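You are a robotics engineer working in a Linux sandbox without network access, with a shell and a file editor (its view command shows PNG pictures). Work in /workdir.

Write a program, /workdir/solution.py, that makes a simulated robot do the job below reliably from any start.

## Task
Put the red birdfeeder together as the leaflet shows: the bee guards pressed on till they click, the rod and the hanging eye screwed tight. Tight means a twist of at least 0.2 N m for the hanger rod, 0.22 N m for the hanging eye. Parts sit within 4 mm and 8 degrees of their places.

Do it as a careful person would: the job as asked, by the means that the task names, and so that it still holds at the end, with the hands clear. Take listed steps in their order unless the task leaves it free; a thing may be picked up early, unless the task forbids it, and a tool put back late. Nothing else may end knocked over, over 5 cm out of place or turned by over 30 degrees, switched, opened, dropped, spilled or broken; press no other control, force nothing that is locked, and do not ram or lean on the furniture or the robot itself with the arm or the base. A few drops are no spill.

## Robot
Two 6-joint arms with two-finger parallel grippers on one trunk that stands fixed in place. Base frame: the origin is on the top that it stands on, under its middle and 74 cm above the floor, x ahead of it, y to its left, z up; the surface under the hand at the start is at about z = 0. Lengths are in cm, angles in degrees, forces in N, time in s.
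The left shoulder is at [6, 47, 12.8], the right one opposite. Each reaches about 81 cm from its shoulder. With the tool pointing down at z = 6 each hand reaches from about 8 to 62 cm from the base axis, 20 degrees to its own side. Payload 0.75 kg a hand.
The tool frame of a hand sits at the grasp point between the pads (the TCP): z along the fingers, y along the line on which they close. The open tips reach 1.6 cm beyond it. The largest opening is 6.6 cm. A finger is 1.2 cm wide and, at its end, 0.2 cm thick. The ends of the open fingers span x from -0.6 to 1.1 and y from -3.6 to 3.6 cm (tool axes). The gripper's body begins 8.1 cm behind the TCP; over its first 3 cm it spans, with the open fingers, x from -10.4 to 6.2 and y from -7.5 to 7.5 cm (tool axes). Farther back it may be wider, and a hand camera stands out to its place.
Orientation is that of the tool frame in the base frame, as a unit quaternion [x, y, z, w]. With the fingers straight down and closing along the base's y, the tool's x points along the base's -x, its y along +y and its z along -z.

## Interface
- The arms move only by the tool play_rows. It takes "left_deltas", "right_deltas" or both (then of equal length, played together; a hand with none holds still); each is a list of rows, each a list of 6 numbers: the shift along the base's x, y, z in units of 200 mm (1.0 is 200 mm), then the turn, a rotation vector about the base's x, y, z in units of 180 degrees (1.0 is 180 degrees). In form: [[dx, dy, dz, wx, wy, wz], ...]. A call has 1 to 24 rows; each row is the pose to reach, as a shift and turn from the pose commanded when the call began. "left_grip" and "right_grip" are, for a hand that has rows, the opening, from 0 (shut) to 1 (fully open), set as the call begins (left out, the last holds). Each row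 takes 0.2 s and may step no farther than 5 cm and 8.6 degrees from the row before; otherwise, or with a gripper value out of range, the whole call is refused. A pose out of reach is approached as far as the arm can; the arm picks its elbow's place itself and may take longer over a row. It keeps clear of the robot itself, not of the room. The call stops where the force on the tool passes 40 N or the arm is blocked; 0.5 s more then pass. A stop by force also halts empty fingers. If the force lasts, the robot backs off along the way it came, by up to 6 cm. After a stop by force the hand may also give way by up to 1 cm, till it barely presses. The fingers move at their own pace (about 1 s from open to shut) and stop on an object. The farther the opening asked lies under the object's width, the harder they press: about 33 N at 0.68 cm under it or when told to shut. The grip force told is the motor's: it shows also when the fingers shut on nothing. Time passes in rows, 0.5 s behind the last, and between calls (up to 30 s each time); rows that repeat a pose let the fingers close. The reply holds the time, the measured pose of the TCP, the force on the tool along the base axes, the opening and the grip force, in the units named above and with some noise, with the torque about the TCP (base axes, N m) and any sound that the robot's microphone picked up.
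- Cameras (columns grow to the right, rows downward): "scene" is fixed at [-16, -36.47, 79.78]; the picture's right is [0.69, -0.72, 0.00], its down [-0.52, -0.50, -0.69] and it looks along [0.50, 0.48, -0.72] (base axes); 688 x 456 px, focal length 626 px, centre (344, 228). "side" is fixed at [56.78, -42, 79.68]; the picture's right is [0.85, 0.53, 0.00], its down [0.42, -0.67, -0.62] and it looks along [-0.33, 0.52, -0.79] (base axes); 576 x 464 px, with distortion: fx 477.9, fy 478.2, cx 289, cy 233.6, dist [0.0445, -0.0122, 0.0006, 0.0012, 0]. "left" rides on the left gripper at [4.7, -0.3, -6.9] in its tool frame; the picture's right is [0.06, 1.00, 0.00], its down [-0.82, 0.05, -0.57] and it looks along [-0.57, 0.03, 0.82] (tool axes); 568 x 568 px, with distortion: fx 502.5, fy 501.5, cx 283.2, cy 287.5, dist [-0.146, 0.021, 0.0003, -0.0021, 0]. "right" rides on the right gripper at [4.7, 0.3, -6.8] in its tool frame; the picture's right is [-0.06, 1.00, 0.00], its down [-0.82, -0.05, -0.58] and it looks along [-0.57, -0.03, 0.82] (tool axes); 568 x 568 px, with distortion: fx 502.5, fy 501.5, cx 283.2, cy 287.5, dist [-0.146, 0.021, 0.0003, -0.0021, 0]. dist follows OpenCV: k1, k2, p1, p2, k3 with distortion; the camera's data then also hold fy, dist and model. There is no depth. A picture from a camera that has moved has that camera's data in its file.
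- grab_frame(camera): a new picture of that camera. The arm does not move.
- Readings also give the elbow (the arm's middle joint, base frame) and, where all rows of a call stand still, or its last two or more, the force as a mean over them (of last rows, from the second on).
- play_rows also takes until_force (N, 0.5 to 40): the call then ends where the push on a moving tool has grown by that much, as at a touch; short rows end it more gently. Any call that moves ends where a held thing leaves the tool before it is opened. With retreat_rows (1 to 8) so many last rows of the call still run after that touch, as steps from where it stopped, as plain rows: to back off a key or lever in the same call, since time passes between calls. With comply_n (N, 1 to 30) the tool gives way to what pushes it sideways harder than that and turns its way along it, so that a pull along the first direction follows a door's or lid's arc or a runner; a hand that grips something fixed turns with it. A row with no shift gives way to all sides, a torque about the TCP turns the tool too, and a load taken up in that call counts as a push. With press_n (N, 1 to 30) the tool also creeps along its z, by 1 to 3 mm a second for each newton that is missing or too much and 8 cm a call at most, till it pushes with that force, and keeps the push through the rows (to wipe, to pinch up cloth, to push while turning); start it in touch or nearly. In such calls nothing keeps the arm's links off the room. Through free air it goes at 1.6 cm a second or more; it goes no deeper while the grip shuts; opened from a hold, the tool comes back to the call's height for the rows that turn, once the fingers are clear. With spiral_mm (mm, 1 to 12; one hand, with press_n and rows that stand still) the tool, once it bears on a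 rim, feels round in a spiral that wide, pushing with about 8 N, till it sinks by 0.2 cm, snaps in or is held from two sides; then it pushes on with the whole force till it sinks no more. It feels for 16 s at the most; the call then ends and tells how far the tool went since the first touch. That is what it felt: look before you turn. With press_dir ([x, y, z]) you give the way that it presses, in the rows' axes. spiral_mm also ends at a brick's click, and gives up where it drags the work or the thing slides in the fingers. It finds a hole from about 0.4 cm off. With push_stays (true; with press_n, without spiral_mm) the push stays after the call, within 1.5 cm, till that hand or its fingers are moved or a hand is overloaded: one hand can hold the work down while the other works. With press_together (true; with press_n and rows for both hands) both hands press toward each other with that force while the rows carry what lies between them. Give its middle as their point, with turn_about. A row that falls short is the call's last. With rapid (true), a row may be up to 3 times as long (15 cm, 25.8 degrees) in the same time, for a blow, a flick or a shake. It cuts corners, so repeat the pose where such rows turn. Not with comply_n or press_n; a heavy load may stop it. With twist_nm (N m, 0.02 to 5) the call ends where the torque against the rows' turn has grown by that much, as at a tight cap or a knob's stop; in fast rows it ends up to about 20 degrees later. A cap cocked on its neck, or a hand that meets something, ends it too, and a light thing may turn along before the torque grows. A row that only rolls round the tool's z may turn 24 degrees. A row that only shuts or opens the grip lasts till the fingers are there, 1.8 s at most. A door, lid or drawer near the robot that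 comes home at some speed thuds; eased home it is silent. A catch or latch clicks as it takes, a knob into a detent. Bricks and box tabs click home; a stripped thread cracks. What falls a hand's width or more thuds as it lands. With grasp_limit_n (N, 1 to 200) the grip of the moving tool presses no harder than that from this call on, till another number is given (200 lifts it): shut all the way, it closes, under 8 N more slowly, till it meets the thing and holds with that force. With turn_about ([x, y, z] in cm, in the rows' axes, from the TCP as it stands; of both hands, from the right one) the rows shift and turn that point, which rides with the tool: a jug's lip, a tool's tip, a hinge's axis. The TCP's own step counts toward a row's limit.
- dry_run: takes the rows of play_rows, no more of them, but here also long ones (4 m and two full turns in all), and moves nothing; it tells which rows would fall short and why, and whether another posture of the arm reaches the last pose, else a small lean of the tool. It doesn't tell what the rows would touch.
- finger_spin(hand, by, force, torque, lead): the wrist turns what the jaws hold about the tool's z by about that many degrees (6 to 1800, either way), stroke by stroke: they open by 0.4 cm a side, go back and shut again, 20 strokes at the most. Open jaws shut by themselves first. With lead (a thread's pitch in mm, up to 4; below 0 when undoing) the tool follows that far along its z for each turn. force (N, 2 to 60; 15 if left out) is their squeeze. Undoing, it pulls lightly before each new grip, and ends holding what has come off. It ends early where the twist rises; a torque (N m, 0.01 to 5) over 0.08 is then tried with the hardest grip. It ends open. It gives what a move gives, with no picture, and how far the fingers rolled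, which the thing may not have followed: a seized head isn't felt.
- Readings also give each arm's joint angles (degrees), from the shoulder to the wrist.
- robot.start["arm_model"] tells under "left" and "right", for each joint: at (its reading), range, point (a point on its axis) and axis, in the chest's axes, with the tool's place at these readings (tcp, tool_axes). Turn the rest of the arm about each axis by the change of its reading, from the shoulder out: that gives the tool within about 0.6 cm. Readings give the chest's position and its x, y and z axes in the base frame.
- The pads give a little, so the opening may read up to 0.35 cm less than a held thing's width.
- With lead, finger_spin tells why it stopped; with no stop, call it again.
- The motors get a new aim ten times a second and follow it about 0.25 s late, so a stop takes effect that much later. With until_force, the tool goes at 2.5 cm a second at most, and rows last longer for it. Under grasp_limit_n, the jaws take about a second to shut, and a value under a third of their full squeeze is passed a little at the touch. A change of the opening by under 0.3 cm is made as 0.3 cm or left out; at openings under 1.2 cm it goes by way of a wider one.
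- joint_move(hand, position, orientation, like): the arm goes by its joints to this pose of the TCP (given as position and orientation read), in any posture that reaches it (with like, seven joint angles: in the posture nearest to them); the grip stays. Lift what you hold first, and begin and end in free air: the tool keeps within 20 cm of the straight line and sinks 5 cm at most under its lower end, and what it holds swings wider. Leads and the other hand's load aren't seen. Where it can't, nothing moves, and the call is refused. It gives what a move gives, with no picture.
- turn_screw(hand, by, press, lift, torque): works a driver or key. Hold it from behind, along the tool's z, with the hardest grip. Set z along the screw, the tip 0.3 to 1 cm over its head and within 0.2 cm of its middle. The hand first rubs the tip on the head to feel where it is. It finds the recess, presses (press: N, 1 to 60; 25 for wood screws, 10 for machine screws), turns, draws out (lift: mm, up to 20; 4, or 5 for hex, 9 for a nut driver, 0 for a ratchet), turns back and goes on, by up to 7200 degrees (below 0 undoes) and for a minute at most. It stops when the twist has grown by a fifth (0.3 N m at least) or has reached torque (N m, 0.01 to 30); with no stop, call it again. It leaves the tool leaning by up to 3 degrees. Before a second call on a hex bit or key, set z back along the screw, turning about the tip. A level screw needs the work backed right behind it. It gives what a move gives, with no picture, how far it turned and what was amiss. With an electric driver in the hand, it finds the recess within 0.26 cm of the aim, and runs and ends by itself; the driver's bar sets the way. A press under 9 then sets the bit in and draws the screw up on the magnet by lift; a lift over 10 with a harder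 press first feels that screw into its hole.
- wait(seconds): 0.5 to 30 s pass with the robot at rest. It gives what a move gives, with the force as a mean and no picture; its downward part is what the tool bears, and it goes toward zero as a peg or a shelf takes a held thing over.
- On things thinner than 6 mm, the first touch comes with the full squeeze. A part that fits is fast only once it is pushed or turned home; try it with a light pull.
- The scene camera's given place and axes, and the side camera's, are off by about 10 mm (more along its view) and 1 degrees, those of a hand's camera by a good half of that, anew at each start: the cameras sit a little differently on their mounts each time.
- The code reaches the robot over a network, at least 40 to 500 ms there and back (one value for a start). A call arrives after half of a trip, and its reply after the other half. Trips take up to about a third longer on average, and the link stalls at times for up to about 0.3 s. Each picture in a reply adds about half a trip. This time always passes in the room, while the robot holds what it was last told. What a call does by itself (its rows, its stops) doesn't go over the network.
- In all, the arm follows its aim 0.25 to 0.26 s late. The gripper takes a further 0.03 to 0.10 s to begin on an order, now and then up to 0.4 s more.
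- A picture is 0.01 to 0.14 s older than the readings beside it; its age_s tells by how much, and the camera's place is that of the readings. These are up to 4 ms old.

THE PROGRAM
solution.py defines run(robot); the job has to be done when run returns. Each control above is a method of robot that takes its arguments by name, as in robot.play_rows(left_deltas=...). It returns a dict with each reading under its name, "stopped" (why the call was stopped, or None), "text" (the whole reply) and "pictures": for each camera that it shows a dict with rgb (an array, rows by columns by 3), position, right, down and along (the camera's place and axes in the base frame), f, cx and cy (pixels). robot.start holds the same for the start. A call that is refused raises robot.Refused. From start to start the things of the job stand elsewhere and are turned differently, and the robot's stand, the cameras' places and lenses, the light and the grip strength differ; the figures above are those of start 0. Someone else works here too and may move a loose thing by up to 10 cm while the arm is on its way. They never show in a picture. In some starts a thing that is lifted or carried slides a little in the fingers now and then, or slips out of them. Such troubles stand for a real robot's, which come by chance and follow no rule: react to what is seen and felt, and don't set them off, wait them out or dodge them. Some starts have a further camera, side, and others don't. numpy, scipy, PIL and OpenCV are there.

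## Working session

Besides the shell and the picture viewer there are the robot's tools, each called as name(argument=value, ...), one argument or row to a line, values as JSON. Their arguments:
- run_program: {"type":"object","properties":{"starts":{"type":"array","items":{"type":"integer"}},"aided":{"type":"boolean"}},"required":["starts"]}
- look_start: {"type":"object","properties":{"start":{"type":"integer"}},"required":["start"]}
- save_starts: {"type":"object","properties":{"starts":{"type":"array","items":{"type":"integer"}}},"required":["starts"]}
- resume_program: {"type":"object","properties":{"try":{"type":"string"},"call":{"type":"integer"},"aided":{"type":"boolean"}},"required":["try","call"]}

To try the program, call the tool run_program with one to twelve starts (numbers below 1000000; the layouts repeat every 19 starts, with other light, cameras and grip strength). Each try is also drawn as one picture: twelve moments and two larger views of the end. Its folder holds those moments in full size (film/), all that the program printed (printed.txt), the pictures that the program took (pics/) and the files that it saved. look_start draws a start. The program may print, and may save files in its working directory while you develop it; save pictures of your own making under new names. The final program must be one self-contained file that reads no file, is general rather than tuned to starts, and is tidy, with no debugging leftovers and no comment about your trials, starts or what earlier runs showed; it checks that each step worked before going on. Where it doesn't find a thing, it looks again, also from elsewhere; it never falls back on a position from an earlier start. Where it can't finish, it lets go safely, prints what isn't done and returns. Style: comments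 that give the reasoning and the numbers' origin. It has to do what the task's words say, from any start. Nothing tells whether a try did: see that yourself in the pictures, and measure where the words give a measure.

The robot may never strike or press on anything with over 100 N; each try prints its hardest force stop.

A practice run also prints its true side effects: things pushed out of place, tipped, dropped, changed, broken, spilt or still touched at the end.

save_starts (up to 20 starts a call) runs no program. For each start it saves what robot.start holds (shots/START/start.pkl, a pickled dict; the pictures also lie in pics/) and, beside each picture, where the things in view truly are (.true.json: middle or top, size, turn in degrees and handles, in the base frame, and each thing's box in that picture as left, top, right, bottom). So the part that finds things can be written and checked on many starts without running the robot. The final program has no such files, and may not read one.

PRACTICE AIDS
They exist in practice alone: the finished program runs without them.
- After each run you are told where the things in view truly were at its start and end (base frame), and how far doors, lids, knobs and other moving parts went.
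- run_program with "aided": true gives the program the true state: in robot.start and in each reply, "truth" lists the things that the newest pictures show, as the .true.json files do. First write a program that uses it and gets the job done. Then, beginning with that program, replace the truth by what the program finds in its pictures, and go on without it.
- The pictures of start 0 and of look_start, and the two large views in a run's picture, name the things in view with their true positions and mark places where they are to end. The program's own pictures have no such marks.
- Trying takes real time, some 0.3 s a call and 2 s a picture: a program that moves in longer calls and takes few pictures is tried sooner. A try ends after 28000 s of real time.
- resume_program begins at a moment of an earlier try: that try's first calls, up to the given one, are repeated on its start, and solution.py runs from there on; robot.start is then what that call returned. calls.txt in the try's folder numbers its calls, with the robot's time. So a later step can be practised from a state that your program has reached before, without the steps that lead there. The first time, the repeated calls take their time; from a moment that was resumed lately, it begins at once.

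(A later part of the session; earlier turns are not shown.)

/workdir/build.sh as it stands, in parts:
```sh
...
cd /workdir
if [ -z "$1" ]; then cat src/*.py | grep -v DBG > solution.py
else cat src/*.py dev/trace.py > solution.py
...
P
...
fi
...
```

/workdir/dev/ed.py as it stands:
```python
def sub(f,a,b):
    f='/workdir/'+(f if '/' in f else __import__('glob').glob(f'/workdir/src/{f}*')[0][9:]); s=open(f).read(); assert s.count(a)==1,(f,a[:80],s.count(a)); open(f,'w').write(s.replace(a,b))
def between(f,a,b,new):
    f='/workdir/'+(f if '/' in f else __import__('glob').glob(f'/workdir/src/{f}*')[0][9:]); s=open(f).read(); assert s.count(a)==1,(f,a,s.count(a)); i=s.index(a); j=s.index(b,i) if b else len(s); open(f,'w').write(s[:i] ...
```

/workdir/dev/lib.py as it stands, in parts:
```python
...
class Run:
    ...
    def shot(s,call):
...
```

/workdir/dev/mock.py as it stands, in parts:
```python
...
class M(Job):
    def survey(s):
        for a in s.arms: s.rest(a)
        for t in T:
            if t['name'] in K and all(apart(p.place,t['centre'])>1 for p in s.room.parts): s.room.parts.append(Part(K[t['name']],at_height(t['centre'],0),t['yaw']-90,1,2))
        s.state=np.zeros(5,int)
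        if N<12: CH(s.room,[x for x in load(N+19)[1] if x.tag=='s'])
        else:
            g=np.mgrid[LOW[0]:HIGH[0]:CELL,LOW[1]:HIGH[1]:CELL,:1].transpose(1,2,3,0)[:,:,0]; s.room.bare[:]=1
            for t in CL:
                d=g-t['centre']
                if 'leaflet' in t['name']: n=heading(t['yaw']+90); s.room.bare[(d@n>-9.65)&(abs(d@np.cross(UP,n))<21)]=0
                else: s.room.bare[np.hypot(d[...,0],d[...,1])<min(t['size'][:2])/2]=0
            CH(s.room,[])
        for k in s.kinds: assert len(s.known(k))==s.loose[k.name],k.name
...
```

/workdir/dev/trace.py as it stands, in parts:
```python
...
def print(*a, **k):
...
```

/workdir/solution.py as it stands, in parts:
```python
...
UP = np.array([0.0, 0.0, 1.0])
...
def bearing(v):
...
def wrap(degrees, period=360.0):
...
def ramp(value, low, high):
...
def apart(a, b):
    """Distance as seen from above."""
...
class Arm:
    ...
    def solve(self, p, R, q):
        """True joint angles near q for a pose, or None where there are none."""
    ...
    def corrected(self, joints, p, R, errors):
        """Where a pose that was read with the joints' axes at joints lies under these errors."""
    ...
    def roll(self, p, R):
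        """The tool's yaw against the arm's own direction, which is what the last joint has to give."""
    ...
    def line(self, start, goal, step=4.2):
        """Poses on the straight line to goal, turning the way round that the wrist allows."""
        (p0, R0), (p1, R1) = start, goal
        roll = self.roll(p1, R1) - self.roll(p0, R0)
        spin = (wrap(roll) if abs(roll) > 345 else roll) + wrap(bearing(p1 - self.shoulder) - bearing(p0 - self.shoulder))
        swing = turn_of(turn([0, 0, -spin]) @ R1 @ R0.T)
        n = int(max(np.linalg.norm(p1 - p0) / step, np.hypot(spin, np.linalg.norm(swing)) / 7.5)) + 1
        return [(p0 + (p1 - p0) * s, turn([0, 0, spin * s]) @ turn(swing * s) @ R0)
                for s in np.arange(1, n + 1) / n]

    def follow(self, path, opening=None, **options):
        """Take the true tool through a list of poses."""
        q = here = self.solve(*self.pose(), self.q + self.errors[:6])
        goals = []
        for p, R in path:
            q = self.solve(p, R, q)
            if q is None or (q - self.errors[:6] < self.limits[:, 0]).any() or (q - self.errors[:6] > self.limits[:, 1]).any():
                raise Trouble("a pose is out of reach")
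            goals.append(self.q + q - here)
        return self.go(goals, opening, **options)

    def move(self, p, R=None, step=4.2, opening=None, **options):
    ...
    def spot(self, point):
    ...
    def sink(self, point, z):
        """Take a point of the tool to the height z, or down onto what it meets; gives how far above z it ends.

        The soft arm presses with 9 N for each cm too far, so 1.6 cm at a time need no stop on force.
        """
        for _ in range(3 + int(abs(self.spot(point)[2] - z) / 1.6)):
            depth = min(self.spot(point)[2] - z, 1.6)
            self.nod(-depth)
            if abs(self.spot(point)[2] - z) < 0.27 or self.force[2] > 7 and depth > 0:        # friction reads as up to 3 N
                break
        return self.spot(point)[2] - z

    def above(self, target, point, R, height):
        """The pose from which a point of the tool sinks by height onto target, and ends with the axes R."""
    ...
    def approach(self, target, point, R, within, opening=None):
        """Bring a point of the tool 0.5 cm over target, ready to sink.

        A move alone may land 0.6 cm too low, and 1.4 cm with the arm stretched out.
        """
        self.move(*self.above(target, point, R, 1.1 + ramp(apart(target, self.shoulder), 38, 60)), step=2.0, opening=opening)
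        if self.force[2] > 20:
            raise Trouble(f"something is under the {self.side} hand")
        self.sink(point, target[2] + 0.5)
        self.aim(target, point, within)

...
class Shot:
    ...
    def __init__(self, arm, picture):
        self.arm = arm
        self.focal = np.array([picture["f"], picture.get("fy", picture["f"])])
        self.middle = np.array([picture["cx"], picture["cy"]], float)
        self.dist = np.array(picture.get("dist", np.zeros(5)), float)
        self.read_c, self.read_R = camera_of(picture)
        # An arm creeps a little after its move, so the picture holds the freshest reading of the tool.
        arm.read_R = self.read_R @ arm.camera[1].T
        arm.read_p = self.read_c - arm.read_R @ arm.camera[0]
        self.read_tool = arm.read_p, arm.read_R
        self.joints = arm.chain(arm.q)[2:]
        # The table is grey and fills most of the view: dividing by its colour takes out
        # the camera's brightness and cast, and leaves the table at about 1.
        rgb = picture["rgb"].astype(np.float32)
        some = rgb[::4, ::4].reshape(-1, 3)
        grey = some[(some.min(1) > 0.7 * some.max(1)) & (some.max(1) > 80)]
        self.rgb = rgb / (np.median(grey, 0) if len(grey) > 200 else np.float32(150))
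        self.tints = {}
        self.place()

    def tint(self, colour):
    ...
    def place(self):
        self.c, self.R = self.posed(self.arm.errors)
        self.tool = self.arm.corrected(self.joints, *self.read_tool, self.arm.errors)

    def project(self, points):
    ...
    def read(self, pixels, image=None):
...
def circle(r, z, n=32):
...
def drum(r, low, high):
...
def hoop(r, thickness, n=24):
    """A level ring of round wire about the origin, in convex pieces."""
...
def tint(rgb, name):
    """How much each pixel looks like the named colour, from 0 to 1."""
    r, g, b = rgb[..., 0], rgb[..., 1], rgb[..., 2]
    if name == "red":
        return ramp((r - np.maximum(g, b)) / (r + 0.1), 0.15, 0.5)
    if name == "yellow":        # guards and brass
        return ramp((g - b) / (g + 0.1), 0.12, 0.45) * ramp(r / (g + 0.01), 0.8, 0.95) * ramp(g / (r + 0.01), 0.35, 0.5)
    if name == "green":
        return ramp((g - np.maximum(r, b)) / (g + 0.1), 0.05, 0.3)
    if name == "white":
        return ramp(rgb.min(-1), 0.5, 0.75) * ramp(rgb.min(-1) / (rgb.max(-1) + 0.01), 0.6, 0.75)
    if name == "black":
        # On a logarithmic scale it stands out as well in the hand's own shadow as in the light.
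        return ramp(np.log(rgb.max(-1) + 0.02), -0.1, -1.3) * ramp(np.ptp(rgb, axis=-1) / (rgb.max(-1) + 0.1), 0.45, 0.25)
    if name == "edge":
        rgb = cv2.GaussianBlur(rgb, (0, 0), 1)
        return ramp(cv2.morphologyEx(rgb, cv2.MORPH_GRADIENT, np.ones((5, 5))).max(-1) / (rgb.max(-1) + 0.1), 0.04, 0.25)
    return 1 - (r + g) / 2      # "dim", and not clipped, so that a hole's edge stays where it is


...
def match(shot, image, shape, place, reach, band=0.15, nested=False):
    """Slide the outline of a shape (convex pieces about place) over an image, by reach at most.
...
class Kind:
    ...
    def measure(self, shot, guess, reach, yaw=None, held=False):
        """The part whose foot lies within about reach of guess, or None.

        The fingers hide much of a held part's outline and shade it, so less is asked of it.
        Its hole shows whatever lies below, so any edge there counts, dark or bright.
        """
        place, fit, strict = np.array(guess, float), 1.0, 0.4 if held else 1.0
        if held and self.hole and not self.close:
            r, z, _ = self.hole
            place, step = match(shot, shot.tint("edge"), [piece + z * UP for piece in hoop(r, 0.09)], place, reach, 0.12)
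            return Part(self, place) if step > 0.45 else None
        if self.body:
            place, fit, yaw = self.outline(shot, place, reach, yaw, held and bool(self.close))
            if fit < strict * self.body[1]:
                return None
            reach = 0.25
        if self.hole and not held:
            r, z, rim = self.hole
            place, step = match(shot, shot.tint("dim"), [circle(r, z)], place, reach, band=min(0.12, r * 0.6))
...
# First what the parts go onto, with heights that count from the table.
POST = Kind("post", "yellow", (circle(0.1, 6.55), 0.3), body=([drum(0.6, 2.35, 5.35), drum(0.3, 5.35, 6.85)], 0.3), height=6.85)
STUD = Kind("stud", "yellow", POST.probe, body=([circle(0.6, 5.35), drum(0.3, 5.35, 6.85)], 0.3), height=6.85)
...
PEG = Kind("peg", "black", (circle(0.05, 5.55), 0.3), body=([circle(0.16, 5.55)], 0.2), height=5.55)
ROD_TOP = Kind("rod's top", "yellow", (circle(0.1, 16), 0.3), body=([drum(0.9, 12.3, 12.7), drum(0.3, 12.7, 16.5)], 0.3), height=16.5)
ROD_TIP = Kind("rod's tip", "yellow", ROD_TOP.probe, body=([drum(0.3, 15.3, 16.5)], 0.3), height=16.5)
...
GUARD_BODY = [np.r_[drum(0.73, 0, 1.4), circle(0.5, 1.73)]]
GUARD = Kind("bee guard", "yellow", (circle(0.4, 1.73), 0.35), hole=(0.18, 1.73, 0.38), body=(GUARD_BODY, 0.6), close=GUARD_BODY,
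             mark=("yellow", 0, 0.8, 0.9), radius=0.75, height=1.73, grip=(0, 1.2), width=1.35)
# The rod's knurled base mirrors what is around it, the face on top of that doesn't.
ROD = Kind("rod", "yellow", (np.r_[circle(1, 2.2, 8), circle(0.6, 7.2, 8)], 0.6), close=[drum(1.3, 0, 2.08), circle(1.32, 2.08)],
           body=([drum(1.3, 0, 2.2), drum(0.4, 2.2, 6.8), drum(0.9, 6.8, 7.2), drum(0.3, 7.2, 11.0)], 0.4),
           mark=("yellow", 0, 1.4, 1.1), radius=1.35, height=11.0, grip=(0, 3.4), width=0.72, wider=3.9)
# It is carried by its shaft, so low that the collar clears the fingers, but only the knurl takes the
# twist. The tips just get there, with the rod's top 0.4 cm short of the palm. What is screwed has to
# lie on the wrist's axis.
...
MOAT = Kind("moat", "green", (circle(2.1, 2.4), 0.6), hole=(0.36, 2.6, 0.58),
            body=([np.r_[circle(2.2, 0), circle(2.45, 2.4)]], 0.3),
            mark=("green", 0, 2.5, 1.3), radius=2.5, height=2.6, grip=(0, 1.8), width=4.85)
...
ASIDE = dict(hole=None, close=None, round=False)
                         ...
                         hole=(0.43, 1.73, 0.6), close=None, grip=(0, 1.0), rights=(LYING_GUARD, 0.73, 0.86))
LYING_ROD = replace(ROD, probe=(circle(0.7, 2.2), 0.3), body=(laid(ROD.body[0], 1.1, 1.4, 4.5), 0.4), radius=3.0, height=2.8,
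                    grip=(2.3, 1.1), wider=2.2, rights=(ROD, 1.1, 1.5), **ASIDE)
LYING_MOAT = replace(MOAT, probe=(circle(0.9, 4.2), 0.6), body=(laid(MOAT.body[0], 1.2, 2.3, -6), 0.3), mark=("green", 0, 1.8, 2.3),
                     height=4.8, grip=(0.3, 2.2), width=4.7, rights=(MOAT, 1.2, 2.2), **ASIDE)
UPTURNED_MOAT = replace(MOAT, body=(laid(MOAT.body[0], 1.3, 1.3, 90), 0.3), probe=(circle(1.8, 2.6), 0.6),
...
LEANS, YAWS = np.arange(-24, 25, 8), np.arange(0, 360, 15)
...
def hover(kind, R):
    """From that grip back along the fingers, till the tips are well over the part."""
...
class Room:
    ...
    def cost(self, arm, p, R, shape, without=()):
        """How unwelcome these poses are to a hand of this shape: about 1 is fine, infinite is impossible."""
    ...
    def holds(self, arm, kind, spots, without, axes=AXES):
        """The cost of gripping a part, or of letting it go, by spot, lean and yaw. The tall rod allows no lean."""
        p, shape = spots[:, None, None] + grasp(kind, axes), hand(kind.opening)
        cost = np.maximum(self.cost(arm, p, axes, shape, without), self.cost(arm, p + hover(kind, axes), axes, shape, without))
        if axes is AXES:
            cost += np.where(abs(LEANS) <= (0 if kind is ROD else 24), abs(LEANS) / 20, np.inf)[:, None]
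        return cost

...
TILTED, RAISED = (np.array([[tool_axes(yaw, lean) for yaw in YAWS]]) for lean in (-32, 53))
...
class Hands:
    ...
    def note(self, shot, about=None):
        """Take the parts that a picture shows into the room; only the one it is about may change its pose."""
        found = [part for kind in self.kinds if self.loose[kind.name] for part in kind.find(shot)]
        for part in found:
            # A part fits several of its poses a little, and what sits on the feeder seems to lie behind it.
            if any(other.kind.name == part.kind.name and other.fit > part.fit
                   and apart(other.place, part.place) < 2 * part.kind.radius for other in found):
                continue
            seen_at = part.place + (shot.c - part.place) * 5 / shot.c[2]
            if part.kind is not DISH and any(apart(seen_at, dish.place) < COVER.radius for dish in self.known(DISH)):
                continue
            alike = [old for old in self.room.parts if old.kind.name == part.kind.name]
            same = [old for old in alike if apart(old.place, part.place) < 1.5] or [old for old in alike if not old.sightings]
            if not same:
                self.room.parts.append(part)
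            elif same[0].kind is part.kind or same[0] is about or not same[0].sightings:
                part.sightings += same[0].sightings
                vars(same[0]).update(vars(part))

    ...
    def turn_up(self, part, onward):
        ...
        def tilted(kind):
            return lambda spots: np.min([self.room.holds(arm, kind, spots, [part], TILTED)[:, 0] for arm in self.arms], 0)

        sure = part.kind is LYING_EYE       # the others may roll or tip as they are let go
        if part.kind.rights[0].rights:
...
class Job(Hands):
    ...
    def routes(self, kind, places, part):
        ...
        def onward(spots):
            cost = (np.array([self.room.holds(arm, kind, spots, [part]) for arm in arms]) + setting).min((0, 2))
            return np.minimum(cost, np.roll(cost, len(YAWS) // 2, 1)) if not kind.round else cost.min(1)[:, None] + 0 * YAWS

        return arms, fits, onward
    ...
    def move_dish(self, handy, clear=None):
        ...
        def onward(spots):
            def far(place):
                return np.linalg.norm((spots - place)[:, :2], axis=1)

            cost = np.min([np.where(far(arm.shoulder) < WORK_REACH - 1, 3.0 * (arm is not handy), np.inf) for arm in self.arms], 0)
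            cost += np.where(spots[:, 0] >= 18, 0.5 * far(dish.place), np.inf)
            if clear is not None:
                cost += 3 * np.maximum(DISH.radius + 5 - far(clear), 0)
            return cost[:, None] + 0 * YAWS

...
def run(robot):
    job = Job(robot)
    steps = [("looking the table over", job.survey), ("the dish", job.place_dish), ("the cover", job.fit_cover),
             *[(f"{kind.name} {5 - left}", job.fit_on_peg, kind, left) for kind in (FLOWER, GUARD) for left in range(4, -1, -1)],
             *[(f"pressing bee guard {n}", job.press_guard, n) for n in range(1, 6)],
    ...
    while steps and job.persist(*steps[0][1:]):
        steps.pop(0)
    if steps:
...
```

```bash
cd /workdir/dev; sed -i 's/if N<12: CH/if N<0: CH/' mock.py; OMP_NUM_THREADS=1 timeout 560 python3 mock.py 2>&1 | cut -c1-150
```

```text
0 19 (1.0, 'birdfeeder leaflet', 'flower') (6.8, 'bee guard') q5 42 2282 35s Lco Lfl+16 Lfl Rfl-8>(24,-2) Lfl Rfl>(28,0) Lfl Rfl+8>(32,2) Lfl Lbe+16 L
1 19 (3.4, 'juicing bowl', 'flower') (1.1, 'bee guard') q5 22 2227 15s Rdi>(38,-10) Lco>(12,8) Rco Rfl Rfl Rfl Rfl Rfl Rbe Rbe-8 Rbe Rbe Rbe Lro>(22,0
2 18 (1.8, 'birdfeeder leaflet', 'bee guard') (4.1, 'flower') q5 36 2111 20s Lco Lfl+8 Lfl+8 Lfl Lfl Rfl+24>(32,2) Lfl Lbe+16 Lbe+8 Lbe Lbe Rbe>(22,-2
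3 17 (4.3, 'juicing bowl', 'bee guard') (1.4, 'flower') q5 13 2148 8s Rdi>(33,-6) Lco+8 Lfl+16 Rfl Rfl Rfl Rfl Rbe Rbe Rbe Rbe Rbe-16 Lro>(20,0) Rro L
4 17 (1.4, 'birdfeeder leaflet', 'moat') (2.3, 'flower') q5 24 2082 16s Lco Rfl+8 Rfl Rfl+16 Rfl+16 Lfl Rbe-8 Rbe Rbe+16 Rbe+16 Rbe>(18,-2) Lbe Lro Lm
5 17 (2.1, 'foam sieve', 'flower') (0.8, 'eye') q5 30 2086 17s Lco Rfl+16 Lfl+16 Lfl+8 Lfl Lfl Rbe+16 Lbe+8 Lbe Lbe Rbe>(28,0) Lbe Lro Lmo Rey>(34,-18
6 18 (1.2, 'foam sieve', 'flower') (2.2, 'bee guard') q5 23 2332 15s Ldi+8>(35,7) Lco Rfl Rfl+16 Rfl+16 Lfl+16 Rfl>(22,-2) Lfl Rbe+8 Rbe+16 Rbe+16 Lbe
7 15 (2.9, 'juicing bowl', 'bee guard') (2.9, 'flower') q5 20 1985 4s Lco Rfl Rfl Rfl+16 Rfl-16 Lfl+8 Rbe Rbe+8 Rbe+16 Rbe-16 Lbe Lro Lmo+8 Rey-32>(18
8 22 (1.9, 'juicing bowl', 'flower') (1.3, 'flower') q5 33 2535 55s Lco Lfl+16 Lfl Lfl Rfl>(16,-4) Lfl Rfl>(28,0) Lfl Lbe+8 Rbe>(28,0) Lbe Rbe>(28,0) 
9 15 (1.3, 'birdfeeder leaflet', 'flower') (1.3, 'eye') q5 30 2048 4s Lco Rfl+16 Rfl+8 Lfl Lfl Lfl Rbe+8 Rbe+8 Rbe+16 Lbe+16 Lbe Lro Lmo Rey-32>(12,-4
10 16 (1.9, 'birdfeeder leaflet', 'rod') (1.6, 'flower') q5 27 2110 8s Lco Rfl Rfl+16 Lfl Lfl Lfl Rbe+8 Rbe+16 Rbe+16 Lbe+16 Lbe Lro Lmo Rey>(32,-18) 
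11 16 (3.5, 'juicing bowl', 'bee guard') (2.7, 'eye') q5 22 1970 4s Ldi>(32,5) Lco Rfl Rfl Rfl+8 Rfl+16 Lfl Rbe Rbe Rbe+16 Lbe+8 Lbe Lro Lmo Rey-32>(2
12 15 (1.4, 'birdfeeder leaflet', 'flower') (1.0, 'bee guard') q5 21 2087 4s Lco Rfl-16 Rfl+8 Rfl-16 Lfl Lfl Rbe+8 Rbe+8 Rbe-16 Lbe+8 Lbe Lro Lmo Rey-
13 16 (15.7, 'blue square cover', 'eye') (1.4, 'eye') q5 31 1964 5s Rdi>(26,2) Lco Rfl Rfl Rfl Rfl Rfl+8 Rbe Rbe Rbe Rbe+16 Rbe+8 Lro Lmo+8 Rey-32>(12
14 17 (4.1, 'foam sieve', 'bee guard') (2.5, 'eye') q5 27 2052 18s Lco Lfl+16 Lfl+8 Lfl Lfl Lfl Lbe+8 Lbe Lbe Rbe>(22,-2) Lbe Rbe>(28,0) Lbe Lro Lmo R
15 15 (3.8, 'foam sieve', 'bee guard') (4.0, 'flower') q5 28 1927 4s Lco Rfl+8 Rfl+16 Rfl+16 Lfl Lfl Rbe Rbe+16 Rbe+16 Lbe+8 Lbe+16 Lro Lmo Rey-32>(42
16 17 (9.0, 'red round cover', 'moat') (2.6, 'eye') q5 27 2096 10s Ldi>(32,5) Lco Rfl-16 Rfl Rfl+16 Lfl+8 Lfl Rbe Rbe Rbe+16 Rbe+16 Rbe-16 Lro Lmo Rey
17 19 (3.8, 'foam sieve', 'flower') (4.5, 'bee guard') q5 34 2280 34s Lco Lfl+16 Lfl Lfl Rfl>(24,-2) Lfl Rfl>(28,0) Lfl Lbe+16 Lbe Lbe Rbe+8>(32,2) Lb
18 16 (5.5, 'foam sieve', 'bee guard') (1.5, 'flower') q5 30 2097 14s Lco Rfl+16 Lfl+16 Lfl Lfl Lfl Rbe+16 Rbe+16 Lbe Lbe Rbe>(16,-4) Lbe Lro Lmo Rey-
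```

```bash
cd /workdir; ./build.sh; python3 - <<'P'
import ast,re,collections
s=open('solution.py').read(); t=ast.parse(s)
names=collections.Counter(re.findall(r'[A-Za-z_]\w*',re.sub(r'#.*|"""[\s\S]*?"""','',s)))
print('once:',[n for n in {x.name for x in ast.walk(t) if isinstance(x,(ast.FunctionDef,ast.ClassDef))}|{x.id for x in ast.walk(t) if isinstance(x,ast.Name) and isinstance(x.ctx,ast.Store)}|{x.attr for x in ast.walk(t) if isinstance(x,ast.Attribute) and isinstance(x.ctx,ast.Store)} if names[n]<2])
for f in ast.walk(t):
    if isinstance(f,ast.FunctionDef):
        st={x.id for x in ast.walk(f) if isinstance(x,ast.Name) and isinstance(x.ctx,ast.Store)}|{a.arg for a in f.args.args}
        ld={x.id for x in ast.walk(f) if isinstance(x,ast.Name) and isinstance(x.ctx,ast.Load)}
        u=st-ld-{'_','self'}
        if u: print(f.name,u)
for i,l in enumerate(s.split('\n'),1):
    if len(l)>120: print(i,len(l),l.strip()[:60])
print(re.findall(r'\n{4,}',s), [w for w in ('DBG','truth','open(','start 0','trial','earlier run') if w in s])
P
```

```text
once: ['tool', 'run']
274 122 spin = (wrap(roll) if abs(roll) > 345 else roll) + wrap(bear
286 127 if q is None or (q - self.errors[:6] < self.limits[:, 0]).an
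348 123 if abs(self.spot(point)[2] - z) < 0.27 or self.force[2] > 7 
363 125 self.move(*self.above(target, point, R, 1.1 + ramp(apart(tar
521 122 return ramp(np.log(rgb.max(-1) + 0.02), -0.1, -1.3) * ramp(n
524 121 return ramp(cv2.morphologyEx(rgb, cv2.MORPH_GRADIENT, np.one
655 121 place, step = match(shot, shot.tint("edge"), [piece + z * UP
688 128 POST = Kind("post", "yellow", (circle(0.1, 6.55), 0.3), body
692 134 ROD_TOP = Kind("rod's top", "yellow", (circle(0.1, 16), 0.3)
705 129 GUARD = Kind("bee guard", "yellow", (circle(0.4, 1.73), 0.35
708 129 ROD = Kind("rod", "yellow", (np.r_[circle(1, 2.2, 8), circle
734 125 LYING_ROD = replace(ROD, probe=(circle(0.7, 2.2), 0.3), body
736 132 LYING_MOAT = replace(MOAT, probe=(circle(0.9, 4.2), 0.6), bo
929 127 cost = np.maximum(self.cost(arm, p, axes, shape, without), s
1042 126 same = [old for old in alike if apart(old.place, part.place)
1231 122 return lambda spots: np.min([self.room.holds(arm, kind, spot
1357 124 return np.minimum(cost, np.roll(cost, len(YAWS) // 2, 1)) if
1525 131 cost = np.min([np.where(far(arm.shoulder) < WORK_REACH - 1, 
1675 129 *[(f"{kind.name} {5 - left}", job.fit_on_peg, kind, left) fo
[] []
```

```bash
cd /workdir/dev; grep -n "read_tool\|\.tool\b" ../src/*.py trace.py lib.py | cut -c1-140; cat > e_43.py <<'E'
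from ed import *
sub('30',"        self.read_tool = arm.read_p, arm.read_R\n","")
sub('30',"        self.tool = self.arm.corrected(self.joints, *self.read_tool, self.arm.errors)\n","")
sub('20','''        spin = (wrap(roll) if abs(roll) > 345 else roll) + wrap(bearing(p1 - self.shoulder) - bearing(p0 - self.shoulder))
''','''        sweep = wrap(bearing(p1 - self.shoulder) - bearing(p0 - self.shoulder))
        spin = (wrap(roll) if abs(roll) > 345 else roll) + sweep
''')
sub('20','''        goals = []
        for p, R in path:
            q = self.solve(p, R, q)
            if q is None or (q - self.errors[:6] < self.limits[:, 0]).any() or (q - self.errors[:6] > self.limits[:, 1]).any():
''','''        goals, (low, high) = [], self.limits.T + self.errors[:6]
        for p, R in path:
            q = self.solve(p, R, q)
            if q is None or (q < low).any() or (q > high).any():
''')
sub('20','''            if abs(self.spot(point)[2] - z) < 0.27 or self.force[2] > 7 and depth > 0:        # friction reads as up to 3 N
''','''            touch = self.force[2] > 7 and depth > 0         # friction reads as up to 3 N
            if touch or abs(self.spot(point)[2] - z) < 0.27:
''')
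sub('20','''        self.move(*self.above(target, point, R, 1.1 + ramp(apart(target, self.shoulder), 38, 60)), step=2.0, opening=opening)
''','''        height = 1.1 + ramp(apart(target, self.shoulder), 38, 60)
        self.move(*self.above(target, point, R, height), step=2.0, opening=opening)
''')
sub('40','''        return ramp(np.log(rgb.max(-1) + 0.02), -0.1, -1.3) * ramp(np.ptp(rgb, axis=-1) / (rgb.max(-1) + 0.1), 0.45, 0.25)
''','''        light = rgb.max(-1)
        return ramp(np.log(light + 0.02), -0.1, -1.3) * ramp(np.ptp(rgb, axis=-1) / (light + 0.1), 0.45, 0.25)
''')
sub('40','''        return ramp(cv2.morphologyEx(rgb, cv2.MORPH_GRADIENT, np.ones((5, 5))).max(-1) / (rgb.max(-1) + 0.1), 0.04, 0.25)
''','''        change = cv2.morphologyEx(rgb, cv2.MORPH_GRADIENT, np.ones((5, 5))).max(-1)
        return ramp(change / (rgb.max(-1) + 0.1), 0.04, 0.25)
''')
sub('40','''            place, step = match(shot, shot.tint("edge"), [piece + z * UP for piece in hoop(r, 0.09)], place, reach, 0.12)
''','''            edge = [piece + z * UP for piece in hoop(r, 0.09)]
            place, step = match(shot, shot.tint("edge"), edge, place, reach, 0.12)
''')
sub('40','''(circle(0.1, 6.55), 0.3), body=([drum(0.6, 2.35, 5.35), drum(0.3, 5.35, 6.85)], 0.3), height=6.85)''','''(circle(0.1, 6.55), 0.3), height=6.85,
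            body=([drum(0.6, 2.35, 5.35), drum(0.3, 5.35, 6.85)], 0.3))''')
sub('40','''(circle(0.1, 16), 0.3), body=([drum(0.9, 12.3, 12.7), drum(0.3, 12.7, 16.5)], 0.3), height=16.5)''','''(circle(0.1, 16), 0.3), height=16.5,
               body=([drum(0.9, 12.3, 12.7), drum(0.3, 12.7, 16.5)], 0.3))''')
sub('40',''' body=(GUARD_BODY, 0.6), close=GUARD_BODY,
             mark=''',''' body=(GUARD_BODY, 0.6),
             close=GUARD_BODY, mark=''')
sub('40',''' 0.6), close=[drum(1.3, 0, 2.08), circle(1.32, 2.08)],
           body=([drum(1.3, 0, 2.2), drum(0.4, 2.2, 6.8), drum(0.9, 6.8, 7.2), drum(0.3, 7.2, 11.0)], 0.4),
           mark=("yellow", 0, 1.4, 1.1), radius''',''' 0.6),
           body=([drum(1.3, 0, 2.2), drum(0.4, 2.2, 6.8), drum(0.9, 6.8, 7.2), drum(0.3, 7.2, 11.0)], 0.4),
           close=[drum(1.3, 0, 2.08), circle(1.32, 2.08)], mark=("yellow", 0, 1.4, 1.1),
           radius''')
sub('40',''' 0.4), radius=3.0, height=2.8,
                    grip=''',''' 0.4),
                    radius=3.0, height=2.8, grip=''')
sub('40',''' 0.3), mark=("green", 0, 1.8, 2.3),
                     height=4.8, grip=(0.3, 2.2), width=4.7, rights=(MOAT, 1.2, 2.2), **ASIDE)''',''' 0.3),
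                     mark=("green", 0, 1.8, 2.3), height=4.8, grip=(0.3, 2.2), width=4.7,
                     rights=(MOAT, 1.2, 2.2), **ASIDE)''')
sub('60','''        cost = np.maximum(self.cost(arm, p, axes, shape, without), self.cost(arm, p + hover(kind, axes), axes, shape, without))
''','''        cost = np.max([self.cost(arm, at, axes, shape, without) for at in (p, p + hover(kind, axes))], 0)
''')
sub('70','''            same = [old for old in alike if apart(old.place, part.place) < 1.5] or [old for old in alike if not old.sightings]
''','''            same = ([old for old in alike if apart(old.place, part.place) < 1.5]
                    or [old for old in alike if not old.sightings])
''')
sub('70','''            return lambda spots: np.min([self.room.holds(arm, kind, spots, [part], TILTED)[:, 0] for arm in self.arms], 0)
''','''            return lambda spots: np.min([self.room.holds(arm, kind, spots, [part], TILTED)[:, 0]
                                         for arm in self.arms], 0)
''')
sub('80','''            return np.minimum(cost, np.roll(cost, len(YAWS) // 2, 1)) if not kind.round else cost.min(1)[:, None] + 0 * YAWS
''','''            if kind.round:
                return cost.min(1)[:, None] + 0 * YAWS
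            return np.minimum(cost, np.roll(cost, len(YAWS) // 2, 1))       # the eye is the same after half a turn
''')
sub('80','''np.inf) for arm in self.arms], 0)
            cost += np.where(spots''','''np.inf)
                           for arm in self.arms], 0)
            cost += np.where(spots''')
sub('80','''job.fit_on_peg, kind, left) for kind in (FLOWER, GUARD) for left in range(4, -1, -1)],''','''job.fit_on_peg, kind, left)
               for kind in (FLOWER, GUARD) for left in range(4, -1, -1)],''')
E
python3 e_43.py; cd ..; ./build.sh; awk 'length>120{print NR, length}' solution.py; cd dev; OMP_NUM_THREADS=1 python3 mock.py 3 7 | cut -c1-150; cd ..; sed -n '/^# All sizes/,/^OTHER_POSES/p' solution.py
```

```text
../src/30_shot.py:15:        self.read_tool = arm.read_p, arm.read_R
../src/30_shot.py:38:        self.tool = self.arm.corrected(self.joints, *self.read_tool, self.arm.errors)
3 17 (4.3, 'juicing bowl', 'bee guard') (1.4, 'flower') q5 13 2148 7s Rdi>(33,-6) Lco+8 Lfl+16 Rfl Rfl Rfl Rfl Rbe Rbe Rbe Rbe Rbe-16 Lro>(20,0) Rro L
7 15 (2.9, 'juicing bowl', 'bee guard') (2.9, 'flower') q5 20 1985 4s Lco Rfl Rfl Rfl+16 Rfl-16 Lfl+8 Rbe Rbe+8 Rbe+16 Rbe-16 Lbe Lro Lmo+8 Rey-32>(18
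# All sizes were measured in close-ups of the hand cameras.
# First what the parts go onto, with heights that count from the table.
POST = Kind("post", "yellow", (circle(0.1, 6.55), 0.3), height=6.85,
            body=([drum(0.6, 2.35, 5.35), drum(0.3, 5.35, 6.85)], 0.3))
STUD = Kind("stud", "yellow", POST.probe, body=([circle(0.6, 5.35), drum(0.3, 5.35, 6.85)], 0.3), height=6.85)
# A peg is known by its black port: neither the red cover nor a held flower's white edge has any of that.
PEG = Kind("peg", "black", (circle(0.05, 5.55), 0.3), body=([circle(0.16, 5.55)], 0.2), height=5.55)
ROD_TOP = Kind("rod's top", "yellow", (circle(0.1, 16), 0.3), height=16.5,
               body=([drum(0.9, 12.3, 12.7), drum(0.3, 12.7, 16.5)], 0.3))
ROD_TIP = Kind("rod's tip", "yellow", ROD_TOP.probe, body=([drum(0.3, 15.3, 16.5)], 0.3), height=16.5)

DISH = Kind("dish", "red", (circle(9.55, 1.8), 0.3), body=([piece + 1.8 * UP for piece in hoop(9.55, 0.7)], 0.25),
            mark=("red", 9.25, 9.85, 1.8), radius=10.0, height=6.9, grip=(0, 3.8), width=1.15, handle=POST)
# Once the cover hides its post, it is lifted by the last centimetre of the thread at the very top.
COVERED_DISH = replace(DISH, grip=(0, 6.15), width=0.55, handle=STUD)
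TALL_DISH = replace(COVERED_DISH, height=16.5, grip=(0, 15.9), handle=ROD_TIP)
COVER = Kind("cover", "red", (np.r_[circle(2.5, 1.2), circle(4, 1.2)], 0.5), hole=(0.66, 2.9, 1.1),
             mark=("dim", 0, 0.66, 2.9), radius=7.45, height=2.9, grip=(0, 2.1), width=2.9)
FLOWER = Kind("flower", "white", (circle(0.9, 0.95), 0.9), hole=(0.44, 0.85, 0.75),
              mark=("dim", 0, 0.44, 0.85), radius=1.75, height=1.3, grip=(0, 0.8), width=3.25)
GUARD_BODY = [np.r_[drum(0.73, 0, 1.4), circle(0.5, 1.73)]]
GUARD = Kind("bee guard", "yellow", (circle(0.4, 1.73), 0.35), hole=(0.18, 1.73, 0.38), body=(GUARD_BODY, 0.6),
             close=GUARD_BODY, mark=("yellow", 0, 0.8, 0.9), radius=0.75, height=1.73, grip=(0, 1.2), width=1.35)
# The rod's knurled base mirrors what is around it, the face on top of that doesn't.
ROD = Kind("rod", "yellow", (np.r_[circle(1, 2.2, 8), circle(0.6, 7.2, 8)], 0.6),
           body=([drum(1.3, 0, 2.2), drum(0.4, 2.2, 6.8), drum(0.9, 6.8, 7.2), drum(0.3, 7.2, 11.0)], 0.4),
           close=[drum(1.3, 0, 2.08), circle(1.32, 2.08)], mark=("yellow", 0, 1.4, 1.1),
           radius=1.35, height=11.0, grip=(0, 3.4), width=0.72, wider=3.9)
# It is carried by its shaft, so low that the collar clears the fingers, but only the knurl takes the
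# twist. The tips just get there, with the rod's top 0.4 cm short of the palm. What is screwed has to
# lie on the wrist's axis.
KNURL = replace(ROD, grip=(0, 2.1), pad=(0, 0, 1.2), width=2.55, wider=2.2)
MOAT = Kind("moat", "green", (circle(2.1, 2.4), 0.6), hole=(0.36, 2.6, 0.58),
            body=([np.r_[circle(2.2, 0), circle(2.45, 2.4)]], 0.3),
            mark=("green", 0, 2.5, 1.3), radius=2.5, height=2.6, grip=(0, 1.8), width=4.85)
# The eye is a barrel with a ring on top. Its yaw is the way that the ring spans, or points as it lies.
EYE_BODY = [drum(1.28, 0, 1.9)] + [piece @ turn([90, 0, 0]) + 3.4 * UP for piece in hoop(1.37, 0.6, 16)]
EYE = Kind("eye", "black", (circle(0.8, 1.9), 0.55), body=(EYE_BODY, 0.42), mark=("black", 0, 1.4, 1.0),
           radius=1.7, height=5.1, grip=(0, 0.9), pad=(0, 0, 1.2), width=2.45, round=False)
LYING_EYE = Kind("eye", "black", (circle(0.7, 1.25) - [0.8, 0, 0], 0.4), body=(laid(EYE_BODY, 2.55, 1.25), 0.35),
                 mark=("black", 0, 1.6, 1.25), radius=2.7, height=2.6, grip=(-1.4, 1.05), pad=(0.3, 0, 0.9),
                 width=2.45, round=False, rights=(EYE, 2.55, 1.25))

# How else a part may lie once it has slipped from the fingers.
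ASIDE = dict(hole=None, close=None, round=False)
ROLLED_EYE = replace(LYING_EYE, others=[laid([piece @ turn([0, 0, roll]) for piece in EYE_BODY], 2.55, 1.25)
                                        for roll in range(30, 180, 30)])
LYING_GUARD = replace(GUARD, probe=(circle(0.5, 1.2), 0.6), body=(laid(GUARD_BODY, 0.86, 0.73), 0.6), radius=1.1,
                      grip=(0.25, 0.65), rights=(GUARD, 0.86, 0.73), **ASIDE)
UPTURNED_GUARD = replace(GUARD, probe=(circle(0.58, 1.73), 0.6), body=(laid(GUARD_BODY, 0.86, 0.86, 90), 0.6),
                         hole=(0.43, 1.73, 0.6), close=None, grip=(0, 1.0), rights=(LYING_GUARD, 0.73, 0.86))
LYING_ROD = replace(ROD, probe=(circle(0.7, 2.2), 0.3), body=(laid(ROD.body[0], 1.1, 1.4, 4.5), 0.4),
                    radius=3.0, height=2.8, grip=(2.3, 1.1), wider=2.2, rights=(ROD, 1.1, 1.5), **ASIDE)
LYING_MOAT = replace(MOAT, probe=(circle(0.9, 4.2), 0.6), body=(laid(MOAT.body[0], 1.2, 2.3, -6), 0.3),
                     mark=("green", 0, 1.8, 2.3), height=4.8, grip=(0.3, 2.2), width=4.7,
                     rights=(MOAT, 1.2, 2.2), **ASIDE)
UPTURNED_MOAT = replace(MOAT, body=(laid(MOAT.body[0], 1.3, 1.3, 90), 0.3), probe=(circle(1.8, 2.6), 0.6),
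                        grip=(0, 1.4), width=4.7, rights=(LYING_MOAT, 2.35, 1.3))
# Stood on its edge, a flower falls onto its heavier foot.
UPTURNED_FLOWER = replace(FLOWER, hole=(0.44, 1.3, 0.75), grip=(0, 0.6), rights=(FLOWER, 1.7, 0.4))
OTHER_POSES = [EYE, ROLLED_EYE, LYING_GUARD, UPTURNED_GUARD, LYING_ROD, LYING_MOAT, UPTURNED_MOAT, UPTURNED_FLOWER]
```

```bash
cd /workdir && ls && cp solution.py /tmp/sol_before.py && ./build.sh && cmp solution.py /tmp/sol_before.py && wc -l solution.py && grep -n "truth\|DBG\|open(\|pickle" solution.py | head
```

```text
__pycache__
build.sh
dev
pics
runs
shots
solution.py
src
src_020
src_023
src_025
src_028
src_029
src_031
start0
1699 solution.py
```

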